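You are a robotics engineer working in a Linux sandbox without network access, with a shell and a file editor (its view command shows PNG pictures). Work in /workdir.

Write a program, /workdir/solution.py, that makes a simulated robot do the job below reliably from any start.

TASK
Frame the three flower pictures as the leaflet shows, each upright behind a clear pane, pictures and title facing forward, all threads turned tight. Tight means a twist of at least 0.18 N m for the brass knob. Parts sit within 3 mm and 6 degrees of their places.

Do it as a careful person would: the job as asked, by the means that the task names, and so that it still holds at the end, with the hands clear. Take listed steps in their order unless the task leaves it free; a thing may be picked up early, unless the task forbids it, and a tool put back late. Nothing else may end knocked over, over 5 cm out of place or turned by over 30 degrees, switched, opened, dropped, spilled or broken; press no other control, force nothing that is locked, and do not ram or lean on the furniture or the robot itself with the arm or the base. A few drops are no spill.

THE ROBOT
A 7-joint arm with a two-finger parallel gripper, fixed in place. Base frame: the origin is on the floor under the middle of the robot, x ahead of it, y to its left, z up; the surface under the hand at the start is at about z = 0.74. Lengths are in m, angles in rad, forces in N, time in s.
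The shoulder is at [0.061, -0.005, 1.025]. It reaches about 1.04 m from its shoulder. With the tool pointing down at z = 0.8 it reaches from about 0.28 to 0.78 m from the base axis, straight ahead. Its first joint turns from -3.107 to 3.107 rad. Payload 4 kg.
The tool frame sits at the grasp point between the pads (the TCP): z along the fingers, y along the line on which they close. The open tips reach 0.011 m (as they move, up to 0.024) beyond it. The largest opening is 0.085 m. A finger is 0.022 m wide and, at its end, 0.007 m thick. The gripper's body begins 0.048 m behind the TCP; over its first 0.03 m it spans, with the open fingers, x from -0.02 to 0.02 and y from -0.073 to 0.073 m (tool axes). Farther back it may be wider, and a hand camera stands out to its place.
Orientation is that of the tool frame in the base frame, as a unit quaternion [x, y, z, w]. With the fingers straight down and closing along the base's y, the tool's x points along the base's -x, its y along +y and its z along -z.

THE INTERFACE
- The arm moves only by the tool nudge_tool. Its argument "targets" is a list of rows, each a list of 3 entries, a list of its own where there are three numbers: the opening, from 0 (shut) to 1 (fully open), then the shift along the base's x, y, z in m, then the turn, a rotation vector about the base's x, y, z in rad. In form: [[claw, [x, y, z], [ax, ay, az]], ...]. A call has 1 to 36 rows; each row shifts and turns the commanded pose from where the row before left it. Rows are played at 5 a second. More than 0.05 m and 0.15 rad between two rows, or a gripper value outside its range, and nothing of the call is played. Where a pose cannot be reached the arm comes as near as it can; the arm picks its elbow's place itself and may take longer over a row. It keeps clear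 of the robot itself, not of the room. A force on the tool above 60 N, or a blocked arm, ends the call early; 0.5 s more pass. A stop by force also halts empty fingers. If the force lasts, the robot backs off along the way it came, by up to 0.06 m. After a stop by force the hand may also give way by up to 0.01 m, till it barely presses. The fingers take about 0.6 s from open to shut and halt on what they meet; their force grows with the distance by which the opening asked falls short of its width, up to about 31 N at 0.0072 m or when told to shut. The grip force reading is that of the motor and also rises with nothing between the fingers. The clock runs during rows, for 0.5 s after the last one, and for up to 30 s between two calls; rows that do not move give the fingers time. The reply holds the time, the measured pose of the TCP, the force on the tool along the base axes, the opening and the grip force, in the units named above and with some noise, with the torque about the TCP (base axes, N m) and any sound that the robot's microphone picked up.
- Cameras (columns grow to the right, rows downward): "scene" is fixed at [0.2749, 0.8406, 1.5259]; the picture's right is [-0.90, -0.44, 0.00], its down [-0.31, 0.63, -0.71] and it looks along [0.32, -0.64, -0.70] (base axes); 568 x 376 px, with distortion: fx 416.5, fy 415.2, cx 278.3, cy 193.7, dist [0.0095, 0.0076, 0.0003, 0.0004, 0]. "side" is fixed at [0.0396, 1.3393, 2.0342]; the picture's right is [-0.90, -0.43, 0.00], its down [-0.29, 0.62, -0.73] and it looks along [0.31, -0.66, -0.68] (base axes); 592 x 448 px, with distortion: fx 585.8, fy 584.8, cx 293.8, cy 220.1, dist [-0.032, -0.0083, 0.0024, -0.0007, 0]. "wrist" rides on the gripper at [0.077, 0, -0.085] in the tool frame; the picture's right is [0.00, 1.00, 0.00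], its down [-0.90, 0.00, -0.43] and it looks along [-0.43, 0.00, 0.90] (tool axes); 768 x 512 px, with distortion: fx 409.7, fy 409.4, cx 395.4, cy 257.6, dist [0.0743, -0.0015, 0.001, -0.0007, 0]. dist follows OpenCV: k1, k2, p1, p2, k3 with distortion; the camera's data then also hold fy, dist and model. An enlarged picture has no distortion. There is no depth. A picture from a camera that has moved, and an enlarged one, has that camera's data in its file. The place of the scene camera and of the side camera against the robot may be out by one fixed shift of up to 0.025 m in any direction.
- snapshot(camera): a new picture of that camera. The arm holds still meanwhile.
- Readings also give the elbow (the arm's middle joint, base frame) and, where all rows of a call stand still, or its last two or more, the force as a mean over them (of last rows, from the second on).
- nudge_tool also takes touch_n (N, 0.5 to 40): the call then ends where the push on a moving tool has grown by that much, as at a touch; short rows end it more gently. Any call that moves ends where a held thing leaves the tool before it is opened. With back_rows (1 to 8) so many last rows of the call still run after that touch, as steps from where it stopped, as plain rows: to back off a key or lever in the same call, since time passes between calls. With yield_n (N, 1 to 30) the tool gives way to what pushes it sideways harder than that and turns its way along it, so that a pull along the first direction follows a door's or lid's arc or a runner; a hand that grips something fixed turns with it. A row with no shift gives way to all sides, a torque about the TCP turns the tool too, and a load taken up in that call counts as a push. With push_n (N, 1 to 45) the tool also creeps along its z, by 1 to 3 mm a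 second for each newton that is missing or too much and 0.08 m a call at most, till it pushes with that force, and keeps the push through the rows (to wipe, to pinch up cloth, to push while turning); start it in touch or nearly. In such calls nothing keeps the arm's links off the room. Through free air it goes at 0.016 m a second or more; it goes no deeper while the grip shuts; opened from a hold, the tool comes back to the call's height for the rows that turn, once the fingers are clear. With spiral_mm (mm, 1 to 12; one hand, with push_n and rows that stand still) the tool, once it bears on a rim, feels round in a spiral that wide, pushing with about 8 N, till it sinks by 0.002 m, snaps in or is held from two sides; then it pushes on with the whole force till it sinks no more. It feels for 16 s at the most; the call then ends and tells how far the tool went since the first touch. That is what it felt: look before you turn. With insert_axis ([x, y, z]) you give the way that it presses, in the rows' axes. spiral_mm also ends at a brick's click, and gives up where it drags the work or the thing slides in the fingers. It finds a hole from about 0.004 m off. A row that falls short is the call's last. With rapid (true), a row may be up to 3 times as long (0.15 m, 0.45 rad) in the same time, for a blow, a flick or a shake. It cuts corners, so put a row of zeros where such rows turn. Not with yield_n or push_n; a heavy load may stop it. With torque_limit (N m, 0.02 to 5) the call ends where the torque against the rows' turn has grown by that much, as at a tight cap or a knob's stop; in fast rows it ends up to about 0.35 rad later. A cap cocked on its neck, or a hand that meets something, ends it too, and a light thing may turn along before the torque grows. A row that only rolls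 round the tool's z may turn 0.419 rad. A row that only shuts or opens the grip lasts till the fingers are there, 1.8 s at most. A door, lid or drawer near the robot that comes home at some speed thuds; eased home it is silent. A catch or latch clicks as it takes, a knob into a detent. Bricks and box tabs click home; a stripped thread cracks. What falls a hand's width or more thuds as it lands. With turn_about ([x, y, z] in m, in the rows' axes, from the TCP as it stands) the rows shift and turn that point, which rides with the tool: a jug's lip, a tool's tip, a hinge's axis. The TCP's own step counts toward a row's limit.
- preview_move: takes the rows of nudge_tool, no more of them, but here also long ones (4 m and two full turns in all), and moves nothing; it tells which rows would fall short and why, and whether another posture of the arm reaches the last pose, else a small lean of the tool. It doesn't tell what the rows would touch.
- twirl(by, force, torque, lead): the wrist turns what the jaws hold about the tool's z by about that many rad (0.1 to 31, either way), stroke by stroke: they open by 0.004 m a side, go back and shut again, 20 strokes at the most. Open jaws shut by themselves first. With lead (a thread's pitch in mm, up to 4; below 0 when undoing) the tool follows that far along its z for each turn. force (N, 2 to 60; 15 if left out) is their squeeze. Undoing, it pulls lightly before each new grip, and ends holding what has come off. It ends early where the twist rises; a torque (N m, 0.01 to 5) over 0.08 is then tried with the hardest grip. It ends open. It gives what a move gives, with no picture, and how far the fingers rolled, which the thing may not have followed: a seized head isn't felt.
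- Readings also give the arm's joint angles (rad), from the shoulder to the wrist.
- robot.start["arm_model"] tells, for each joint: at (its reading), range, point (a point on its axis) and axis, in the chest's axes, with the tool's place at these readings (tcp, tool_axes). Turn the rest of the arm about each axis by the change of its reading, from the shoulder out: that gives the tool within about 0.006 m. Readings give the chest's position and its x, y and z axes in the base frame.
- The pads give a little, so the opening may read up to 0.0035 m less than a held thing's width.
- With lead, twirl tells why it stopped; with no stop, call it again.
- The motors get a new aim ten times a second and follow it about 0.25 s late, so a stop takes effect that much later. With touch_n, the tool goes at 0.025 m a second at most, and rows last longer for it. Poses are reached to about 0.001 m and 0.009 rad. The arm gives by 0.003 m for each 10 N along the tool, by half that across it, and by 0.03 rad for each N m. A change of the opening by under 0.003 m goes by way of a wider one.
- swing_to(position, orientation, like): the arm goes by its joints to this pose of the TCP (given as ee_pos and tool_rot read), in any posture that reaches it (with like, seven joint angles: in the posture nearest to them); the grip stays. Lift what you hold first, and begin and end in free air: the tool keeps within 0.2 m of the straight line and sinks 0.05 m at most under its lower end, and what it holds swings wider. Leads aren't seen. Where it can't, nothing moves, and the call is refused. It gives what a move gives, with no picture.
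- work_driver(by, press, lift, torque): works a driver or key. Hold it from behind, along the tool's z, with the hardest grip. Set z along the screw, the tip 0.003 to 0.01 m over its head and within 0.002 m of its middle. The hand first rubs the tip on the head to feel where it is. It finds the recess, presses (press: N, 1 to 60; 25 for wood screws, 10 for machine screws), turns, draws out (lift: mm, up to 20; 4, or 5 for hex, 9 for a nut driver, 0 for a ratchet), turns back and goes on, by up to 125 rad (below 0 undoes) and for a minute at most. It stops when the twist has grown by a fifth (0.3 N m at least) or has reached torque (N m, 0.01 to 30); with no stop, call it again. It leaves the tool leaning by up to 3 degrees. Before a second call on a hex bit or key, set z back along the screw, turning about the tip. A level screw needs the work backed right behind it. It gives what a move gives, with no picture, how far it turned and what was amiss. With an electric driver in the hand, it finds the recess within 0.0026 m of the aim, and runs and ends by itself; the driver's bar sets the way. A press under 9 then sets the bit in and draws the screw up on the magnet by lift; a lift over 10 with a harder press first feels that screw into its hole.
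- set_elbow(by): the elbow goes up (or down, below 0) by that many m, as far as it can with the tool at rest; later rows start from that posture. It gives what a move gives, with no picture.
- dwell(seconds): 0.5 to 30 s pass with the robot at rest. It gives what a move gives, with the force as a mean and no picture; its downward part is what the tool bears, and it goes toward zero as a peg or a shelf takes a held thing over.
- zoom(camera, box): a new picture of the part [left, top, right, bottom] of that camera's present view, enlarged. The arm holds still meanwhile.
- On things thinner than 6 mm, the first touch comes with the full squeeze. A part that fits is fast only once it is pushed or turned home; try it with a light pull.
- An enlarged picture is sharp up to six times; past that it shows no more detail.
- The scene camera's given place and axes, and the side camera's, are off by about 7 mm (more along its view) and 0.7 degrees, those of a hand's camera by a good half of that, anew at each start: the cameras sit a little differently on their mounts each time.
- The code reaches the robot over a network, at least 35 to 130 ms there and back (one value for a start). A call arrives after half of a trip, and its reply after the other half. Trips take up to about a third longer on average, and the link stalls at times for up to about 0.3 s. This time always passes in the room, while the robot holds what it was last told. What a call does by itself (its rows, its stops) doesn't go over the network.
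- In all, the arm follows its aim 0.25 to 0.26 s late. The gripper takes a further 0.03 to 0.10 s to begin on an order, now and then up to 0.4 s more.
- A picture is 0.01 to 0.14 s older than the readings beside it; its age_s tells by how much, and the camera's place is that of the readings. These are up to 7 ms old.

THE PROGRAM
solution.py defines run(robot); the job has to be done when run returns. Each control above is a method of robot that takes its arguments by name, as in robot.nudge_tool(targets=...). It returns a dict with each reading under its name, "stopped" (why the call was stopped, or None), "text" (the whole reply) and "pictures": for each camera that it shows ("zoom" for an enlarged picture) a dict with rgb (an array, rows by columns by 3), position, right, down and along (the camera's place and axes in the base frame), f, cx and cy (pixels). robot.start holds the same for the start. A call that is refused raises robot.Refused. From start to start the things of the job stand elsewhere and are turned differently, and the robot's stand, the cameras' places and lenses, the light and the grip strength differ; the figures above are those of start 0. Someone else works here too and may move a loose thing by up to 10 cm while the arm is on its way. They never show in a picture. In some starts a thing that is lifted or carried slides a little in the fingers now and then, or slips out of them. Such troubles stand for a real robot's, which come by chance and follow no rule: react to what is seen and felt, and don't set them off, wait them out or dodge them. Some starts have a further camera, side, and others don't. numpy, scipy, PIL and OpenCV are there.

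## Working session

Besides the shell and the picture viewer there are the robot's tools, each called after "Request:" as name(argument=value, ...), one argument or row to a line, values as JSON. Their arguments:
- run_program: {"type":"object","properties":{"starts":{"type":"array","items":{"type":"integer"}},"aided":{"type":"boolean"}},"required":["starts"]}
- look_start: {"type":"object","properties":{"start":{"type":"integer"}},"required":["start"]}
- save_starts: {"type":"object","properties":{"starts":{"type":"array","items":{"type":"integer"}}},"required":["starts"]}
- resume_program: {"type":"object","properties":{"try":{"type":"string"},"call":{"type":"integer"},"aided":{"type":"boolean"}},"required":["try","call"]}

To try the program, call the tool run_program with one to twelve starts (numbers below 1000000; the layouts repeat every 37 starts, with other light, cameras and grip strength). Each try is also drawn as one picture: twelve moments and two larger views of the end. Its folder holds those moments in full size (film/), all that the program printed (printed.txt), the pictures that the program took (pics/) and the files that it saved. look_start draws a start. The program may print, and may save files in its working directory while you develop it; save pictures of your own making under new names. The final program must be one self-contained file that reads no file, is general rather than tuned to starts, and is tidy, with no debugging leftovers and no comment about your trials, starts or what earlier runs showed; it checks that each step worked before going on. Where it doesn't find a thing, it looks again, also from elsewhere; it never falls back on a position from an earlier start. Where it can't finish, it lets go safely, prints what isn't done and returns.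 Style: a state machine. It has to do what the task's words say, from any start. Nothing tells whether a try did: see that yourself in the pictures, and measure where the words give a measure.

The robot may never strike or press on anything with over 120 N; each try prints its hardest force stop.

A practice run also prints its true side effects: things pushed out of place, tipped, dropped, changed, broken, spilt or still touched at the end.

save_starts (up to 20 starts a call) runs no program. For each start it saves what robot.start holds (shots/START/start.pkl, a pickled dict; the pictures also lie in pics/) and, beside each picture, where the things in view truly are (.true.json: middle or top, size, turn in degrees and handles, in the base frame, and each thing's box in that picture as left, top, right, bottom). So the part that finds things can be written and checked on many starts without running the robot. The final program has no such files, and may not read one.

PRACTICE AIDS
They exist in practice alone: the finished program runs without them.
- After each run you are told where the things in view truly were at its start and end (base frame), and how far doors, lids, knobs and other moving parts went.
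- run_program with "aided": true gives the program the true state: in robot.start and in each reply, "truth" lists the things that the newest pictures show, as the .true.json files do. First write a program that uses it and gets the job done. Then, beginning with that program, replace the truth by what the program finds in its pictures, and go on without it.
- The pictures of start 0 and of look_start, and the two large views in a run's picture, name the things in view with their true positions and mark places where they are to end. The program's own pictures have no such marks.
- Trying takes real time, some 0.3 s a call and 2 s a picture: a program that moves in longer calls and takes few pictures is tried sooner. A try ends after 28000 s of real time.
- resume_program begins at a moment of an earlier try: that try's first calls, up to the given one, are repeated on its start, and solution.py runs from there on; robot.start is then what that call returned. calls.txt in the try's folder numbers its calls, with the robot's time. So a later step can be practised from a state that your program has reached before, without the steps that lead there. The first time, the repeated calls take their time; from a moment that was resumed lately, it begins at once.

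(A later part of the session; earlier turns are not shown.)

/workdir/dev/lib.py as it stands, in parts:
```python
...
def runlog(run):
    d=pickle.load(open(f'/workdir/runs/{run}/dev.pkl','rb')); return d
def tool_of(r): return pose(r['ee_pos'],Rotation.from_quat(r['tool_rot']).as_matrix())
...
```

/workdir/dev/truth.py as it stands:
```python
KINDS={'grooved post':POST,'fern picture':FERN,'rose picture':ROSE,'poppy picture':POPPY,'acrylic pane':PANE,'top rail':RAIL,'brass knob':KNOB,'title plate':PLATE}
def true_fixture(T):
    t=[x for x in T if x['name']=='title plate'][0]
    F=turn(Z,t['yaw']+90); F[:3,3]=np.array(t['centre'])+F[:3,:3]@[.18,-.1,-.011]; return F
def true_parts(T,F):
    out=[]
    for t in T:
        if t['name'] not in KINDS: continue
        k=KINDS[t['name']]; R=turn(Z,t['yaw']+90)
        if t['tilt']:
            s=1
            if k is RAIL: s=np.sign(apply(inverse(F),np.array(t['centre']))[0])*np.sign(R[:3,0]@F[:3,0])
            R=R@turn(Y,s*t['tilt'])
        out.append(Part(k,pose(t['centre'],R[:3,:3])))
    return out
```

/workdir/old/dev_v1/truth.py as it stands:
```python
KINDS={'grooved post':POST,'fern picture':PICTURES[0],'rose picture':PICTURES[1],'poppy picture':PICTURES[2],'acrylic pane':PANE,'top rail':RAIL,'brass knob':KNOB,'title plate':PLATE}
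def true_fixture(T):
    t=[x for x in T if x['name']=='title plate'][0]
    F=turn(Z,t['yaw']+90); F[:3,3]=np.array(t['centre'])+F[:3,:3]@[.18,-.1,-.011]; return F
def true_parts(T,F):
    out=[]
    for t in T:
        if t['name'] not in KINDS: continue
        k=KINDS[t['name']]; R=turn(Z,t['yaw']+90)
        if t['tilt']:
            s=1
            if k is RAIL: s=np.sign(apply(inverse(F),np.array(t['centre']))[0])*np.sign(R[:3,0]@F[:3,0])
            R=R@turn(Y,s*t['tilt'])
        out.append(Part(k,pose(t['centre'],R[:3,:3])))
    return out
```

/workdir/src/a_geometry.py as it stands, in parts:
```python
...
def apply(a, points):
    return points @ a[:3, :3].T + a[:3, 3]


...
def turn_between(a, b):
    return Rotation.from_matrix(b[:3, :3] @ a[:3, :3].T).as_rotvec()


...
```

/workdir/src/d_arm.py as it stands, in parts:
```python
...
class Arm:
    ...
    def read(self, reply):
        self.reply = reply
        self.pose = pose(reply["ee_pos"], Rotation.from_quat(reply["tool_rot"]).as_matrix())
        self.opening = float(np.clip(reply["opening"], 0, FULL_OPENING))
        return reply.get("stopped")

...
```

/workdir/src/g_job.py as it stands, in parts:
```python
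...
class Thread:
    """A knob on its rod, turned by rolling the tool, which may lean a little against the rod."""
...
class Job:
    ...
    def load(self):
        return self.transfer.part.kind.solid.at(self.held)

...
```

```bash
cd /workdir && cat > t27.py <<'E'
exec(open('dev/lib.py').read())
run,a,b=sys.argv[1],int(sys.argv[2]),int(sys.argv[3])
d=runlog(run); prev=None
for n,name,kw,r in d['log']:
    if 'ee_pos' in r:
        t=tool_of(r)
        if a<=n<=b:
            hp=apply(t,Thread.HEAD)
            print(n,name,f"t{r['time']:.1f}",'head',(hp*1e3).round(1),'dturn',(turn_between(prev,t)*1e3).round(),'F',r['wrist_force'],'T',r['torque'],f"op {r['opening']*1e3:.1f} g {r['grasp_force']}",np.array(r['joint angles']).round(3),r.get('stopped') or '', 'SHORT' if 'short' in r['text'] else '')
        prev=t
E
python t27.py 019_start4 415 478 | cut -c1-230; python - <<'E'
import pickle
d=pickle.load(open('/workdir/runs/019_start4/dev.pkl','rb'))
for c in d['log']:
    if c[0] in (419,470): print(c[1],c[2]); print(c[3]['text']); print(c[3].keys())
E
```

```text
415 nudge_tool t825.4 head [614.4 469.1 919.4] dturn [  31.   27. -123.] F [1.3, 0.4, -0.3] T [0.04, 0.0, -0.05] op 27.4 g 8.1 [ 0.45   1.002 -0.796  0.841  0.759  1.23   1.573] stopped in row 2: the torque grew by the amount aske
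416 nudge_tool t826.6 head [614.6 469.1 919.5] dturn [-0.  0.  1.] F [-0.3, -1.3, -0.1] T [0.0, -0.01, 0.0] op 37.4 g 0.1 [ 0.45   1.004 -0.798  0.84   0.759  1.232  1.574]  
417 nudge_tool t828.7 head [613.9 469.6 919.4] dturn [  465.   339. -2007.] F [0.4, 0.8, -0.9] T [0.01, -0.06, 0.01] op 37.4 g 0.0 [ 0.937  0.93   0.62   0.873 -0.536  1.18   0.063]  
418 nudge_tool t829.5 head [615.7 468.3 920.5] dturn [-0. -0.  4.] F [0.2, 0.2, -0.5] T [-0.05, 0.02, -0.01] op 37.4 g 0.1 [ 0.932  0.929  0.618  0.873 -0.534  1.18   0.07 ]  
419 nudge_tool t830.7 head [615.  469.1 920.5] dturn [-0. -0.  2.] F [-0.7, 2.0, 0.9] T [0.02, -0.03, 0.03] op 26.2 g 21.8 [ 0.934  0.929  0.618  0.873 -0.534  1.18   0.07 ]  
420 nudge_tool t831.5 head [614.9 469.  920.5] dturn [  2.  -2. -42.] F [1.3, 3.0, 0.1] T [-0.02, 0.01, 0.07] op 26.2 g 21.4 [ 0.944  0.929  0.63   0.876 -0.531  1.176  0.024]  
421 nudge_tool t832.2 head [615.  469.  920.5] dturn [ -2.   4. -40.] F [1.2, 2.1, -0.2] T [0.08, -0.07, 0.1] op 26.2 g 22.3 [ 0.951  0.935  0.642  0.864 -0.529  1.189 -0.021]  
422 nudge_tool t833.0 head [615.  469.  920.5] dturn [ -0.  -3. -37.] F [1.0, 3.9, 1.0] T [-0.02, -0.04, 0.08] op 26.2 g 21.9 [ 0.962  0.937  0.654  0.866 -0.527  1.187 -0.063]  
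423 nudge_tool t833.8 head [615.  468.9 920.5] dturn [  2.  -2. -39.] F [0.2, 4.0, -0.4] T [-0.03, -0.03, 0.07] op 26.2 g 21.8 [ 0.97   0.941  0.667  0.866 -0.524  1.185 -0.106]  
424 nudge_tool t834.6 head [615.2 468.8 920.6] dturn [ -1.  -1. -39.] F [0.6, 2.9, 0.1] T [0.01, -0.01, 0.15] op 26.2 g 22.0 [ 0.977  0.946  0.679  0.859 -0.522  1.194 -0.15 ]  
425 nudge_tool t835.4 head [615.2 468.8 920.6] dturn [ -0.  -0. -41.] F [1.0, 0.8, 0.0] T [0.03, -0.01, 0.11] op 26.2 g 21.8 [ 0.986  0.951  0.693  0.852 -0.52   1.201 -0.199]  
426 nudge_tool t836.2 head [615.2 468.7 920.5] dturn [ -2.  -1. -41.] F [-0.4, 0.7, -0.7] T [0.04, 0.0, 0.14] op 26.2 g 21.6 [ 0.993  0.956  0.705  0.843 -0.517  1.208 -0.244]  
427 nudge_tool t837.0 head [614.3 468.5 920.6] dturn [  4.  -0. -42.] F [-1.3, 2.1, -0.8] T [0.04, -0.07, 0.15] op 26.2 g 21.5 [ 1.     0.962  0.716  0.838 -0.517  1.215 -0.291]  
428 nudge_tool t837.7 head [614.5 468.5 920.5] dturn [ -1.   3. -36.] F [-2.6, 2.0, 0.4] T [-0.07, 0.0, 0.13] op 26.2 g 22.0 [ 1.004  0.97   0.726  0.822 -0.515  1.229 -0.335]  
429 nudge_tool t838.5 head [614.7 468.5 920.5] dturn [ -2.  -3. -39.] F [1.2, 4.3, -0.7] T [-0.04, -0.06, 0.13] op 26.2 g 21.6 [ 1.009  0.976  0.738  0.813 -0.513  1.237 -0.38 ]  
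430 nudge_tool t839.3 head [614.8 468.5 920.5] dturn [  3.   3. -40.] F [-0.7, 2.7, 0.6] T [-0.01, 0.02, 0.12] op 26.2 g 21.7 [ 1.012  0.983  0.747  0.801 -0.513  1.25  -0.424]  
431 nudge_tool t840.1 head [615.4 468.7 920.5] dturn [ -5.   5. -37.] F [-1.6, 2.3, -0.2] T [0.01, 0.04, 0.14] op 25.6 g 22.1 [ 1.009  0.997  0.756  0.768 -0.511  1.279 -0.471]  
432 nudge_tool t840.9 head [615.4 468.7 920.5] dturn [ -0.  -2. -40.] F [0.0, 2.4, 0.6] T [0.01, -0.04, 0.18] op 25.6 g 21.8 [ 1.014  1.004  0.768  0.756 -0.51   1.29  -0.52 ]  
433 nudge_tool t841.6 head [615.3 468.6 920.4] dturn [ -1.   0. -38.] F [-0.3, 2.1, 0.5] T [-0.13, -0.06, 0.2] op 25.9 g 22.1 [ 1.014  1.012  0.777  0.74  -0.51   1.306 -0.564]  
434 nudge_tool t842.4 head [615.4 468.6 920.4] dturn [  3.   3. -48.] F [-0.9, 1.3, 0.1] T [-0.15, -0.05, 0.23] op 25.9 g 21.8 [ 1.011  1.025  0.784  0.714 -0.511  1.33  -0.616]  
435 nudge_tool t843.2 head [615.3 468.5 920.5] dturn [ -1.  -6. -37.] F [0.5, -0.7, -0.5] T [-0.06, -0.06, 0.19] op 25.9 g 21.6 [ 1.016  1.03   0.794  0.705 -0.51   1.335 -0.66 ]  
436 nudge_tool t844.4 head [615.3 468.5 920.3] dturn [ -1.  -0. -10.] F [0.5, -0.3, -0.8] T [0.0, -0.02, 0.01] op 37.8 g 0.0 [ 1.016  1.031  0.798  0.7   -0.51   1.34  -0.67 ]  
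437 nudge_tool t845.5 head [615.6 468.8 920.6] dturn [-166.   10.  600.] F [-0.1, -0.1, -0.1] T [0.03, 0.01, -0.04] op 37.8 g 0.1 [ 0.895  0.984  0.363  0.679 -0.122  1.302 -0.194]  
438 nudge_tool t846.4 head [614.7 468.8 920.8] dturn [ 0. -2.  0.] F [-0.3, 0.4, 0.5] T [0.01, 0.02, 0.02] op 37.8 g 0.0 [ 0.897  0.981  0.367  0.686 -0.124  1.299 -0.194]  
439 nudge_tool t847.6 head [615.  468.5 920.3] dturn [-0.  2. -0.] F [1.0, 0.4, -0.7] T [0.01, -0.05, 0.02] op 26.6 g 21.5 [ 0.895  0.983  0.365  0.686 -0.124  1.297 -0.192]  
440 nudge_tool t848.4 head [615.  468.6 920.3] dturn [  0.   3. -38.] F [0.5, 0.2, 0.3] T [0.17, 0.18, 0.13] op 26.6 g 21.7 [ 0.897  0.993  0.374  0.661 -0.126  1.319 -0.23 ]  
441 nudge_tool t849.1 head [614.6 468.4 920.3] dturn [  2.  -3. -37.] F [2.4, 2.0, 0.6] T [0.09, 0.04, 0.18] op 26.6 g 21.9 [ 0.902  0.998  0.382  0.653 -0.127  1.328 -0.269]  
442 nudge_tool t849.9 head [614.1 468.6 920.3] dturn [ -1.  -2. -37.] F [1.3, 2.0, -0.5] T [0.15, 0.11, 0.14] op 26.6 g 21.6 [ 0.906  1.007  0.393  0.637 -0.127  1.344 -0.309]  
443 nudge_tool t851.5 head [613.8 468.6 920.2] dturn [  2.   0. -47.] F [-0.2, -0.3, 2.1] T [0.13, 0.09, 0.13] op 26.6 g 21.9 [ 0.908  1.019  0.403  0.609 -0.131  1.37  -0.36 ]  
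444 nudge_tool t852.2 head [613.8 468.6 920.2] dturn [  3.   1. -36.] F [0.3, 0.1, 2.8] T [0.17, 0.15, 0.17] op 26.4 g 21.8 [ 0.908  1.03   0.408  0.588 -0.134  1.389 -0.396]  
445 nudge_tool t853.0 head [613.6 468.6 920.1] dturn [ -2.   6. -39.] F [-0.7, 1.0, 2.4] T [0.09, 0.06, 0.16] op 26.6 g 21.9 [ 0.902  1.047  0.415  0.546 -0.138  1.426 -0.435]  
446 nudge_tool t853.8 head [614.  468.2 919.8] dturn [ -3.  -4. -35.] F [-0.5, 1.9, 2.3] T [0.18, 0.11, 0.18] op 26.6 g 22.2 [ 0.904  1.059  0.422  0.52  -0.138  1.447 -0.473]  
447 nudge_tool t854.6 head [614.  468.2 919.7] dturn [  1.  -0. -42.] F [-1.4, 1.6, 2.9] T [0.13, 0.13, 0.19] op 26.6 g 21.9 [ 0.902  1.075  0.431  0.489 -0.141  1.473 -0.518]  
448 nudge_tool t855.4 head [614.  468.2 919.5] dturn [  2.  -0. -46.] F [-1.4, 1.1, 1.8] T [0.18, 0.05, 0.21] op 26.6 g 21.9 [ 0.899  1.091  0.436  0.452 -0.147  1.503 -0.565]  
449 nudge_tool t856.1 head [613.8 468.4 919.7] dturn [ -2.   4. -39.] F [-0.5, 1.5, 3.7] T [0.04, 0.0, 0.07] op 26.6 g 21.9 [ 0.89   1.115  0.442  0.394 -0.15   1.548 -0.607]  
450 nudge_tool t856.9 head [613.9 468.4 919.6] dturn [  3.  -0. -38.] F [0.1, 2.0, 2.4] T [0.06, 0.07, 0.16] op 26.6 g 21.6 [ 0.883  1.133  0.445  0.351 -0.154  1.58  -0.648]  
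451 nudge_tool t857.7 head [614.1 468.4 919.5] dturn [  1.  -4. -38.] F [0.0, 2.8, 1.9] T [0.11, 0.02, 0.12] op 26.6 g 21.9 [ 0.88   1.147  0.45   0.319 -0.157  1.604 -0.688]  
452 nudge_tool t858.5 head [614.5 468.5 919.5] dturn [ -3.   7. -41.] F [-2.2, 1.2, 2.0] T [0.05, 0.14, 0.16] op 26.3 g 21.9 [ 0.855  1.199  0.45   0.192 -0.166  1.691 -0.737]  
453 nudge_tool t859.2 head [614.8 468.4 919.4] dturn [ -1.  -5. -40.] F [-0.8, 3.0, 0.3] T [0.11, 0.08, 0.18] op 26.6 g 21.3 [ 0.831  1.255  0.449  0.051 -0.168  1.778 -0.792]  
454 nudge_tool t860.2 head [614.5 468.4 919.3] dturn [  6.  -5. -37.] F [0.4, 5.3, 1.2] T [0.23, 0.04, 0.17] op 26.6 g 21.4 [ 0.831  1.257  0.45   0.045 -0.168  1.782 -0.831]  
455 nudge_tool t861.2 head [614.5 468.3 919.3] dturn [ 0. -2. -2.] F [0.2, 4.3, 1.4] T [0.16, 0.05, 0.11] op 26.6 g 21.5 [ 0.831  1.257  0.45   0.045 -0.168  1.782 -0.833]  
456 nudge_tool t863.4 head [614.5 468.5 919.3] dturn [2. 2. 0.] F [-0.1, 1.0, 0.3] T [-0.02, -0.01, 0.0] op 37.5 g 0.1 [ 0.831  1.257  0.45   0.045 -0.168  1.782 -0.833]  
457 nudge_tool t865.5 head [614.1 467.  919.7] dturn [-139.   82.  564.] F [0.8, -0.1, 0.0] T [-0.03, 0.0, 0.01] op 37.5 g 0.1 [ 0.852  1.223  0.508  0.134 -0.213  1.735 -0.234]  
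458 nudge_tool t866.3 head [614.5 466.8 920.7] dturn [-0.  2. -0.] F [0.7, -0.3, 0.1] T [-0.01, 0.01, -0.01] op 37.5 g 0.1 [ 0.836  1.248  0.51   0.066 -0.222  1.775 -0.241]  
459 nudge_tool t867.5 head [613.6 468.  920.5] dturn [2. 0. 0.] F [-1.0, 2.4, 0.6] T [-0.05, -0.02, 0.03] op 27.4 g 21.7 [ 0.838  1.248  0.508  0.066 -0.222  1.775 -0.243]  
460 nudge_tool t868.4 head [613.3 467.8 920.5] dturn [  1.  -4. -24.] F [1.0, 3.6, 0.0] T [0.14, 0.09, 0.17] op 27.6 g 21.7 [ 0.831  1.262  0.51   0.026 -0.223  1.799 -0.272]  
461 nudge_tool t869.1 head [613.3 467.8 920.5] dturn [ 0. -0. -2.] F [0.7, 3.8, -0.1] T [0.02, 0.06, 0.18] op 27.6 g 21.9 [ 0.831  1.262  0.51   0.026 -0.223  1.799 -0.274]  
462 nudge_tool t870.0 head [612.9 467.4 920.5] dturn [  9.  -4. -38.] F [1.9, 4.6, 1.0] T [0.1, 0.03, 0.15] op 27.6 g 21.4 [ 0.833  1.26   0.51   0.031 -0.223  1.798 -0.312]  
463 nudge_tool t870.8 head [612.9 467.4 920.5] dturn [ 0. -0. -2.] F [1.7, 5.1, 0.6] T [0.08, 0.02, 0.14] op 27.6 g 21.9 [ 0.833  1.26   0.51   0.031 -0.223  1.798 -0.314]  
464 nudge_tool t871.7 head [612.2 467.1 920.2] dturn [  5.  -7. -38.] F [3.5, 4.6, 0.2] T [0.14, 0.01, 0.11] op 27.3 g 21.9 [ 0.836  1.258  0.524  0.037 -0.232  1.798 -0.354]  
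465 nudge_tool t872.5 head [612.1 467.1 920.2] dturn [0. 0. 0.] F [2.4, 5.5, 0.0] T [0.12, -0.01, 0.13] op 27.3 g 22.1 [ 0.836  1.258  0.524  0.037 -0.232  1.798 -0.354]  
466 nudge_tool t873.4 head [610.9 466.8 920.5] dturn [  7.  -5. -38.] F [3.4, 10.0, 1.0] T [0.19, -0.01, 0.12] op 27.3 g 22.1 [ 0.833  1.265  0.524  0.019 -0.234  1.81  -0.394]  
467 nudge_tool t874.2 head [611.  466.7 920.5] dturn [ 0. -0. -2.] F [2.8, 6.5, 1.4] T [0.23, 0.04, 0.17] op 27.3 g 22.1 [ 0.833  1.265  0.524  0.019 -0.234  1.81  -0.398]  
468 nudge_tool t875.1 head [610.  466.8 920.5] dturn [  4.  -5. -34.] F [3.9, 9.4, 1.3] T [0.14, -0.05, 0.19] op 27.3 g 21.3 [ 0.834  1.265  0.525  0.021 -0.232  1.812 -0.433]  
469 nudge_tool t875.9 head [609.9 466.7 920.5] dturn [0. 0. 0.] F [3.0, 8.5, 0.7] T [0.16, -0.05, 0.16] op 27.3 g 22.2 [ 0.836  1.264  0.524  0.024 -0.232  1.81  -0.433]  
470 nudge_tool t876.8 head [608.4 466.7 920.9] dturn [  2.  -7. -34.] F [4.6, 10.0, 0.6] T [0.22, -0.02, 0.19] op 26.6 g 21.4 [ 0.843  1.258  0.527  0.04  -0.229  1.806 -0.468]  
471 nudge_tool t877.6 head [608.3 466.5 920.9] dturn [-2. -0. -0.] F [3.7, 9.0, 0.9] T [0.32, 0.0, 0.17] op 26.6 g 21.5 [ 0.843  1.258  0.527  0.04  -0.229  1.806 -0.468]  
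472 nudge_tool t878.5 head [606.8 466.5 921. ] dturn [ 10.  -2. -37.] F [2.8, 10.7, 1.3] T [0.16, -0.02, 0.17] op 27.2 g 21.3 [ 0.841  1.258  0.548  0.035 -0.251  1.813 -0.506]  
473 nudge_tool t879.2 head [606.9 466.4 920.9] dturn [-0.  2. -0.] F [3.8, 10.9, 2.1] T [0.25, -0.05, 0.17] op 27.2 g 21.2 [ 0.841  1.258  0.548  0.035 -0.251  1.813 -0.506]  
474 nudge_tool t880.2 head [605.1 465.3 920.6] dturn [  3.  -4. -42.] F [2.8, 11.8, 1.5] T [0.29, 0.06, 0.23] op 27.2 g 22.1 [ 0.841  1.264  0.562  0.024 -0.265  1.826 -0.55 ]  
475 nudge_tool t881.0 head [605.5 465.2 920.4] dturn [2. 0. 0.] F [3.4, 11.0, 1.0] T [0.25, -0.01, 0.18] op 27.2 g 21.5 [ 0.84   1.264  0.562  0.024 -0.267  1.826 -0.55 ]  
476 nudge_tool t883.1 head [606.8 464.8 919.8] dturn [ 2. -2.  2.] F [0.1, -0.5, 0.4] T [0.01, -0.03, 0.0] op 38.3 g 0.0 [ 0.838  1.264  0.56   0.024 -0.265  1.82  -0.546]  
477 nudge_tool t886.1 head [605.4 457.2 916.4] dturn [-90.  57. 279.] F [0.5, 1.1, -0.4] T [-0.02, -0.04, 0.03] op 38.3 g 0.1 [ 0.909  1.255  1.316  0.154 -0.967  1.81  -0.185]  
478 nudge_tool t886.9 head [608.  459.4 917.6] dturn [ 7. -3. -1.] F [0.5, -1.0, -0.4] T [0.0, -0.02, 0.04] op 38.3 g 0.0 [ 0.86   1.267  1.337  0.04  -1.018  1.841 -0.243]  SHORT
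nudge_tool {'targets': [[0.0, [0.0, 0.0, 0.0], [0.0, 0.0, 0.0]], [0.0, [0.0, 0.0, 0.0], [0.0, 0.0, 0.0]]]}
time: 830.7
ee_pos: [0.6111, 0.4662, 0.9374]
tool_rot: [0.956, 0.259, 0.13, -0.05]
wrist_force: [-0.7, 2.0, 0.9]
mean force: [-0.17, 1.32, 0.23]
torque: [0.02, -0.03, 0.03]
opening: 0.0262
grasp_force: 21.8
joint angles: [0.934, 0.929, 0.618, 0.873, -0.534, 1.18, 0.07]
elbow: [0.2674, 0.2684, 1.2747]
joints allow a turn about the tool's z of: [3.316, -3.316]
chest position: [0.0001, -0.0001, 1.0245]
chest axes: [[1.0, 0.0, 0.0], [0.0, 1.0, -0.0001], [0.0, 0.0001, 1.0]]
dict_keys(['stopped', 'text', 'time', 'ee_pos', 'tool_rot', 'wrist_force', 'mean force', 'torque', 'opening', 'grasp_force', 'joint angles', 'elbow', "joints allow a turn about the tool's z of", 'chest position', 'chest axes', 'truth'])
nudge_tool {'targets': [[0.0, [0.0, 0.0, 0.0], [-0.0, -0.0, -0.04]]], 'turn_about': [0.003971456504290212, -0.002854450358759898, -0.01686070986487976]}
time: 876.8
ee_pos: [0.6044, 0.4696, 0.9377]
tool_rot: [0.98, 0.138, 0.102, 0.1]
wrist_force: [4.6, 10.0, 0.6]
torque: [0.22, -0.02, 0.19]
opening: 0.0266
grasp_force: 21.4
joint angles: [0.843, 1.258, 0.527, 0.04, -0.229, 1.806, -0.468]
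elbow: [0.3339, 0.2951, 1.1482]
joints allow a turn about the tool's z of: [0.0, 0.0]
chest position: [0.0002, 0.0, 1.0245]
chest axes: [[1.0, 0.0, -0.0001], [0.0, 1.0, -0.0002], [0.0001, 0.0002, 1.0]]
dict_keys(['stopped', 'text', 'time', 'ee_pos', 'tool_rot', 'wrist_force', 'torque', 'opening', 'grasp_force', 'joint angles', 'elbow', "joints allow a turn about the tool's z of", 'chest position', 'chest axes', 'truth'])
```

```bash
cd /workdir && cat > t28.py <<'E'
exec(open('dev/lib.py').read())
run,a,b=sys.argv[1],int(sys.argv[2]),int(sys.argv[3])
d=runlog(run); prev=None; tot=0
for n,name,kw,r in d['log']:
    if 'ee_pos' in r:
        t=tool_of(r)
        if a<=n<=b:
            hp=apply(t,Thread.HEAD); tot+=turn_between(prev,t)[2]
            ks=[x for x in r.get('truth') or [] if 'knob' in x['name'] and np.linalg.norm(np.array(x['centre'])-hp)<.04]
            if n==a: print(ks)
            print(n,f"turn {np.degrees(tot):.1f}",'Tz',r['torque'][2],f"op {r['opening']*1e3:.1f} g {r['grasp_force']}",[(k['centre'],k['yaw'],k.get('tilt')) for k in ks])
        prev=t
E
python t28.py 019_start4 408 460 | cut -c1-330
```

```text
[{'name': 'brass knob', 'centre': [0.615, 0.469, 0.915], 'size': [0.026, 0.026, 0.03], 'yaw': 36.0, 'tilt': 0, 'foot_top_z': [0.9, 0.93]}]
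408 turn -0.1 Tz 0.01 op 37.3 g 0.0 [([0.615, 0.469, 0.915], 36.0, 0)]
409 turn -0.1 Tz -0.01 op 27.3 g 8.5 [([0.615, 0.469, 0.915], 36.0, 0)]
410 turn 122.1 Tz 0.05 op 27.3 g 8.2 [([0.615, 0.469, 0.915], -158.0, 0)]
411 turn 122.1 Tz -0.01 op 37.4 g 0.1 [([0.615, 0.469, 0.915], -158.0, 0)]
412 turn 1.0 Tz -0.02 op 37.4 g 0.1 [([0.615, 0.469, 0.915], -158.0, 0)]
413 turn 0.7 Tz 0.02 op 37.4 g 0.0 [([0.615, 0.469, 0.915], -158.0, 0)]
414 turn 0.7 Tz -0.01 op 27.4 g 8.0 [([0.615, 0.469, 0.915], -158.0, 0)]
415 turn -6.4 Tz -0.05 op 27.4 g 8.1 [([0.615, 0.469, 0.915], -151.0, 0)]
416 turn -6.3 Tz 0.0 op 37.4 g 0.1 [([0.615, 0.469, 0.915], -151.0, 0)]
417 turn -121.3 Tz 0.01 op 37.4 g 0.0 [([0.615, 0.469, 0.915], -151.0, 0)]
418 turn -121.1 Tz -0.01 op 37.4 g 0.1 [([0.615, 0.469, 0.915], -151.0, 0)]
419 turn -121.0 Tz 0.03 op 26.2 g 21.8 [([0.615, 0.469, 0.915], -151.0, 0)]
420 turn -123.3 Tz 0.07 op 26.2 g 21.4 [([0.615, 0.469, 0.915], -153.0, 0)]
421 turn -125.6 Tz 0.1 op 26.2 g 22.3 [([0.615, 0.469, 0.915], -155.0, 0)]
422 turn -127.7 Tz 0.08 op 26.2 g 21.9 [([0.615, 0.469, 0.915], -157.0, 0)]
423 turn -130.0 Tz 0.07 op 26.2 g 21.8 [([0.615, 0.469, 0.915], -159.0, 0)]
424 turn -132.2 Tz 0.15 op 26.2 g 22.0 [([0.615, 0.469, 0.915], -161.0, 0)]
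425 turn -134.6 Tz 0.11 op 26.2 g 21.8 [([0.615, 0.469, 0.915], -164.0, 0)]
426 turn -136.9 Tz 0.14 op 26.2 g 21.6 [([0.615, 0.469, 0.915], -166.0, 0)]
427 turn -139.3 Tz 0.15 op 26.2 g 21.5 [([0.615, 0.469, 0.915], -166.0, 0)]
428 turn -141.4 Tz 0.13 op 26.2 g 22.0 [([0.615, 0.469, 0.915], -166.0, 0)]
429 turn -143.7 Tz 0.13 op 26.2 g 21.6 [([0.615, 0.469, 0.915], -166.0, 0)]
430 turn -145.9 Tz 0.12 op 26.2 g 21.7 [([0.615, 0.469, 0.915], -166.0, 0)]
431 turn -148.1 Tz 0.14 op 25.6 g 22.1 [([0.615, 0.469, 0.915], -167.0, 0)]
432 turn -150.4 Tz 0.18 op 25.6 g 21.8 [([0.615, 0.469, 0.915], -168.0, 0)]
433 turn -152.6 Tz 0.2 op 25.9 g 22.1 [([0.615, 0.469, 0.915], -169.0, 0)]
434 turn -155.3 Tz 0.23 op 25.9 g 21.8 [([0.615, 0.469, 0.915], -170.0, 0)]
435 turn -157.4 Tz 0.19 op 25.9 g 21.6 [([0.615, 0.469, 0.915], -171.0, 0)]
436 turn -158.0 Tz 0.01 op 37.8 g 0.0 [([0.615, 0.469, 0.915], -171.0, 0)]
437 turn -123.6 Tz -0.04 op 37.8 g 0.1 [([0.615, 0.469, 0.915], -171.0, 0)]
438 turn -123.6 Tz 0.02 op 37.8 g 0.0 [([0.615, 0.469, 0.915], -171.0, 0)]
439 turn -123.6 Tz 0.02 op 26.6 g 21.5 [([0.615, 0.469, 0.915], -171.0, 0)]
440 turn -125.8 Tz 0.13 op 26.6 g 21.7 [([0.615, 0.469, 0.915], -171.0, 0)]
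441 turn -127.9 Tz 0.18 op 26.6 g 21.9 [([0.615, 0.469, 0.915], -171.0, 0)]
442 turn -130.0 Tz 0.14 op 26.6 g 21.6 [([0.615, 0.469, 0.915], -171.0, 0)]
443 turn -132.7 Tz 0.13 op 26.6 g 21.9 [([0.615, 0.469, 0.915], -172.0, 0)]
444 turn -134.8 Tz 0.17 op 26.4 g 21.8 [([0.615, 0.469, 0.915], -172.0, 0)]
445 turn -137.1 Tz 0.16 op 26.6 g 21.9 [([0.615, 0.469, 0.915], -172.0, 0)]
446 turn -139.1 Tz 0.18 op 26.6 g 22.2 [([0.615, 0.469, 0.915], -172.0, 0)]
447 turn -141.5 Tz 0.19 op 26.6 g 21.9 [([0.615, 0.469, 0.915], -172.0, 0)]
448 turn -144.2 Tz 0.21 op 26.6 g 21.9 [([0.615, 0.469, 0.915], -173.0, 0)]
449 turn -146.4 Tz 0.07 op 26.6 g 21.9 [([0.615, 0.469, 0.915], -173.0, 0)]
450 turn -148.6 Tz 0.16 op 26.6 g 21.6 [([0.615, 0.469, 0.915], -173.0, 0)]
451 turn -150.7 Tz 0.12 op 26.6 g 21.9 [([0.615, 0.469, 0.915], -173.0, 0)]
452 turn -153.1 Tz 0.16 op 26.3 g 21.9 [([0.615, 0.469, 0.915], -173.0, 0)]
453 turn -155.4 Tz 0.18 op 26.6 g 21.3 [([0.615, 0.469, 0.915], -173.0, 0)]
454 turn -157.5 Tz 0.17 op 26.6 g 21.4 [([0.615, 0.469, 0.915], -173.0, 0)]
455 turn -157.7 Tz 0.11 op 26.6 g 21.5 [([0.615, 0.469, 0.915], -173.0, 0)]
456 turn -157.6 Tz 0.0 op 37.5 g 0.1 [([0.615, 0.469, 0.915], -173.0, 0)]
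457 turn -125.3 Tz 0.01 op 37.5 g 0.1 [([0.615, 0.469, 0.915], -173.0, 0)]
458 turn -125.3 Tz -0.01 op 37.5 g 0.1 [([0.615, 0.469, 0.915], -173.0, 0)]
459 turn -125.3 Tz 0.03 op 27.4 g 21.7 [([0.615, 0.469, 0.915], -173.0, 0)]
460 turn -126.7 Tz 0.17 op 27.6 g 21.7 [([0.615, 0.468, 0.915], -174.0, 0)]
```

```bash
cd /workdir && cat > t29.py <<'E'
exec(open('dev/lib.py').read())
for run in sys.argv[1:]:
    d=runlog(run); prev=None; py=None; rows=[]; lastn=None
    def flush():
        global rows
        if rows:
            print(run,'#',rows[0][0],'g',rows[0][5]); 
            print('  knob',' '.join(f'{r[2]:5.0f}' for r in rows)); print('  twst',' '.join(f'{r[3]:5.2f}' for r in rows)); print('  open',' '.join(f'{r[4]:5.1f}' for r in rows)); print('  phas',' '.join(f'{r[6]:5.0f}' for r in rows))
        rows=[]
    for n,name,kw,r in d['log']:
        if 'ee_pos' not in r: continue
        t=tool_of(r); hp=apply(t,Thread.HEAD)
        ks=[x for x in r.get('truth') or [] if 'knob' in x['name'] and np.linalg.norm(np.array(x['centre'])-hp)<.02]
        if 'turn_about' in kw and ks:
            lever=t[:3,:3]@Thread.HEAD; yaw=np.degrees(np.arctan2(t[1,1],t[0,1]))
            rows.append((n,0,ks[0]['yaw'],r['torque'][2]-np.cross(lever,r['wrist_force'])[2],r['opening']*1e3,r['grasp_force'],(yaw-ks[0]['yaw'])%30))
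        else: flush()
    flush()
E
python t29.py 019_start{0,3,8,9,10,19}; python t29.py 019_start4 | head -10
```

```text
019_start0 # 427 g 30.9
  knob   -31   -34   -36   -38   -40   -43   -45   -47   -49   -51   -53   -54
  twst  0.06  0.11  0.12  0.16  0.09  0.12  0.08  0.27  0.20  0.37  0.31  0.35
  open  25.6  25.6  25.6  25.6  25.6  25.6  25.6  25.6  25.6  25.6  26.0  26.0
  phas    29     0    30    30    29     0    30    30    29    29    29    27
019_start0 # 514 g 30.2
  knob    61    59    57    55    52    50    48    46    43    41    39    38
  twst  0.06  0.13  0.11  0.12  0.16  0.16  0.17  0.13  0.21  0.31  0.30  0.35
  open  25.9  25.9  25.9  25.9  25.9  25.9  25.9  25.9  25.9  25.9  25.9  25.9
  phas    26    26    26    26    27    26    26    26    26    26    26    25
019_start3 # 424 g 40.0
  knob    26    24    22    20    17    15    13    11     9     7
  twst  0.05  0.09  0.19  0.16  0.15  0.24  0.21  0.26  0.36  0.31
  open  26.1  26.1  26.1  26.1  26.1  26.1  26.1  26.1  26.1  26.1
  phas     2     2     2     1     2     2     2     2     1     1
019_start3 # 515 g 41.0
  knob    19    17    15    12    10     8     6     5
  twst  0.18  0.12  0.21  0.25  0.19  0.25  0.34  0.33
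  open  26.0  26.0  26.0  26.0  26.0  26.0  26.0  26.0
  phas     9     9     8     9     9     9     8     7
019_start8 # 451 g 33.2
  knob   147   145   143   141   141   140   140   140   140   139   138   136   135
  twst  0.14  0.15  0.24  0.20  0.19  0.22  0.21  0.20  0.24  0.22  0.26  0.34  0.37
  open  25.9  25.9  25.9  25.9  25.9  25.9  25.9  25.6  25.6  25.6  25.6  26.1  26.1
  phas     1     1     1     1    28    27    25    22    20    19    18    18    16
019_start8 # 544 g 32.6
  knob  -173  -174  -175  -176  -178  -179   179   178   177   175   174   173   173
  twst  0.14  0.10  0.11  0.15  0.17  0.14  0.17  0.16  0.26  0.23  0.29  0.32  0.32
  open  25.9  25.9  25.5  25.5  25.5  25.5  25.5  25.5  25.5  25.5  26.1  26.1  26.1
  phas    21    20    18    17    17    15    15    14    13    12    11    10     8
019_start9 # 417 g 32.7
  knob  -121  -123  -126  -128  -130  -133  -135  -137  -139  -140  -140  -140  -140  -140  -140  -141
  twst  0.06  0.15  0.13  0.12  0.19  0.25  0.28  0.20  0.26  0.25  0.14  0.12  0.19  0.16  0.17  0.19
  open  25.5  25.5  25.5  25.5  25.5  25.5  25.5  26.0  26.0  26.0  26.0  26.0  26.0  25.7  25.7  25.7
  phas    29    29    30    30    29    30    30    29    29    28    25    23    21    18    16    15
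019_start9 # 437 g 33.2
  knob  -141  -141  -141  -141  -142  -142  -142  -142  -142  -143  -143  -143  -143  -143  -144  -144
  twst  0.27  0.28  0.18  0.21  0.22  0.23  0.19  0.24  0.32  0.29  0.28  0.23  0.21  0.19  0.24  0.19
  open  26.4  26.4  26.4  26.7  26.6  26.6  26.6  26.6  26.6  26.6  26.6  26.9  26.9  26.4  26.4  26.4
  phas    18    16    14    12    10     8     6     4     1    30    28    25    23    20    19    17
019_start9 # 457 g 32.4
  knob  -144  -144  -144
  twst  0.30  0.35  0.31
  open  26.8  26.8  26.8
  phas    22    19    17
019_start9 # 543 g 32.9
  knob   -79   -81   -84   -86   -88   -90   -92   -94   -94   -94   -94   -94   -95   -95   -95   -95
  twst  0.14  0.09  0.18  0.18  0.21  0.25  0.25  0.31  0.21  0.24  0.20  0.16  0.18  0.22  0.26  0.24
  open  25.5  25.5  25.5  25.5  25.5  25.5  25.5  25.5  25.9  25.9  25.9  25.4  25.4  25.4  25.4  25.4
  phas    18    17    18    18    17    17    17    17    14    12    10     7     6     4     2    29
019_start10 # 513 g 27.4
  knob   -72   -73   -76   -77   -79   -79   -79   -79   -80   -80   -80   -81   -82   -82   -83   -83
  twst  0.16  0.23  0.12  0.25  0.25  0.23  0.12  0.19  0.14  0.21  0.21  0.29  0.31  0.25  0.25  0.23
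  open  26.1  26.1  26.1  26.1  26.1  26.1  26.1  25.4  25.4  25.4  25.4  25.4  25.4  26.1  26.1  26.1
  phas    10     9     9     8     8     6     3     1    30    28    25    24    23    20    19    17
019_start10 # 632 g 26.8
  knob    17    14    12    10     7     5     3     1     0     0     0     0     0    -1    -1    -1
  twst  0.19  0.15  0.18  0.18  0.15  0.19  0.26  0.23  0.20  0.28  0.23  0.24  0.13  0.26  0.24  0.29
  open  25.7  25.7  25.7  25.7  25.7  25.7  25.7  26.1  26.1  26.1  26.1  26.1  25.4  25.4  25.4  25.4
  phas    11    12    11    11    12    12    11    11    10     7     5     3     0    29    27    25
019_start19 # 559 g 20.9
  knob  -143  -145  -147  -148  -149  -150  -152  -153  -154  -154  -155  -155  -155  -155  -155  -156
  twst  0.10  0.14  0.23  0.12  0.16  0.17  0.19  0.25  0.23  0.20  0.19  0.20  0.18  0.14  0.17  0.13
  open  26.5  26.5  26.5  26.5  26.5  26.5  26.0  26.0  26.3  26.3  26.3  26.3  26.3  26.3  26.3  26.3
  phas    21    21    20    19    18    17    16    15    14    11    10     8     5     3     1     2
019_start19 # 579 g 21.5
  knob  -156  -156  -156  -156  -156  -157  -157  -157  -157  -157  -157  -157  -157  -158  -158  -158
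  twst  0.27  0.18  0.12  0.21  0.19  0.18  0.22  0.13  0.14  0.15  0.21  0.17  0.21  0.20  0.19  0.22
  open  26.3  26.6  26.6  26.6  26.6  26.6  26.6  26.6  26.6  26.6  26.6  26.6  26.7  26.7  26.7  26.7
  phas     4     2     1    29    27    28    26    23    23    21    19    19    17    16    16    14
019_start19 # 599 g 20.8
  knob  -158  -158  -158  -158  -159  -159  -159  -159  -159  -159  -159  -159  -159  -160  -160  -160
  twst  0.22  0.15  0.21  0.20  0.18  0.18  0.17  0.15  0.15  0.18  0.16  0.14  0.24  0.27  0.28  0.25
  open  26.4  26.4  26.4  26.4  26.4  26.4  26.4  26.4  26.4  26.1  26.1  26.1  26.1  26.1  26.6  26.6
  phas    12    12    10     7     8     6     4     4     2    30    27    27    25    24    22    22
019_start4 # 420 g 21.4
  knob  -153  -155  -157  -159  -161  -164  -166  -166  -166  -166  -166  -167  -168  -169  -170  -171
  twst  0.06  0.09  0.07  0.05  0.14  0.11  0.14  0.14  0.12  0.11  0.11  0.13  0.17  0.19  0.22  0.19
  open  26.2  26.2  26.2  26.2  26.2  26.2  26.2  26.2  26.2  26.2  26.2  25.6  25.6  25.9  25.9  25.9
  phas     1     1     1     1     0     1     1    28    26    24    22    20    19    18    16    15
019_start4 # 440 g 21.7
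  knob  -171  -171  -171  -172  -172  -172  -172  -172  -173  -173  -173  -173  -173  -173  -173  -173
  twst  0.13  0.17  0.13  0.13  0.17  0.16  0.17  0.18  0.21  0.06  0.15  0.11  0.16  0.17  0.15  0.09
  open  26.6  26.6  26.6  26.6  26.4  26.6  26.6  26.6  26.6  26.6  26.6  26.6  26.3  26.6  26.6  26.6
  phas    17    15    13    11     9     7     5     2     1    28    26    24    22    19    17    17
```

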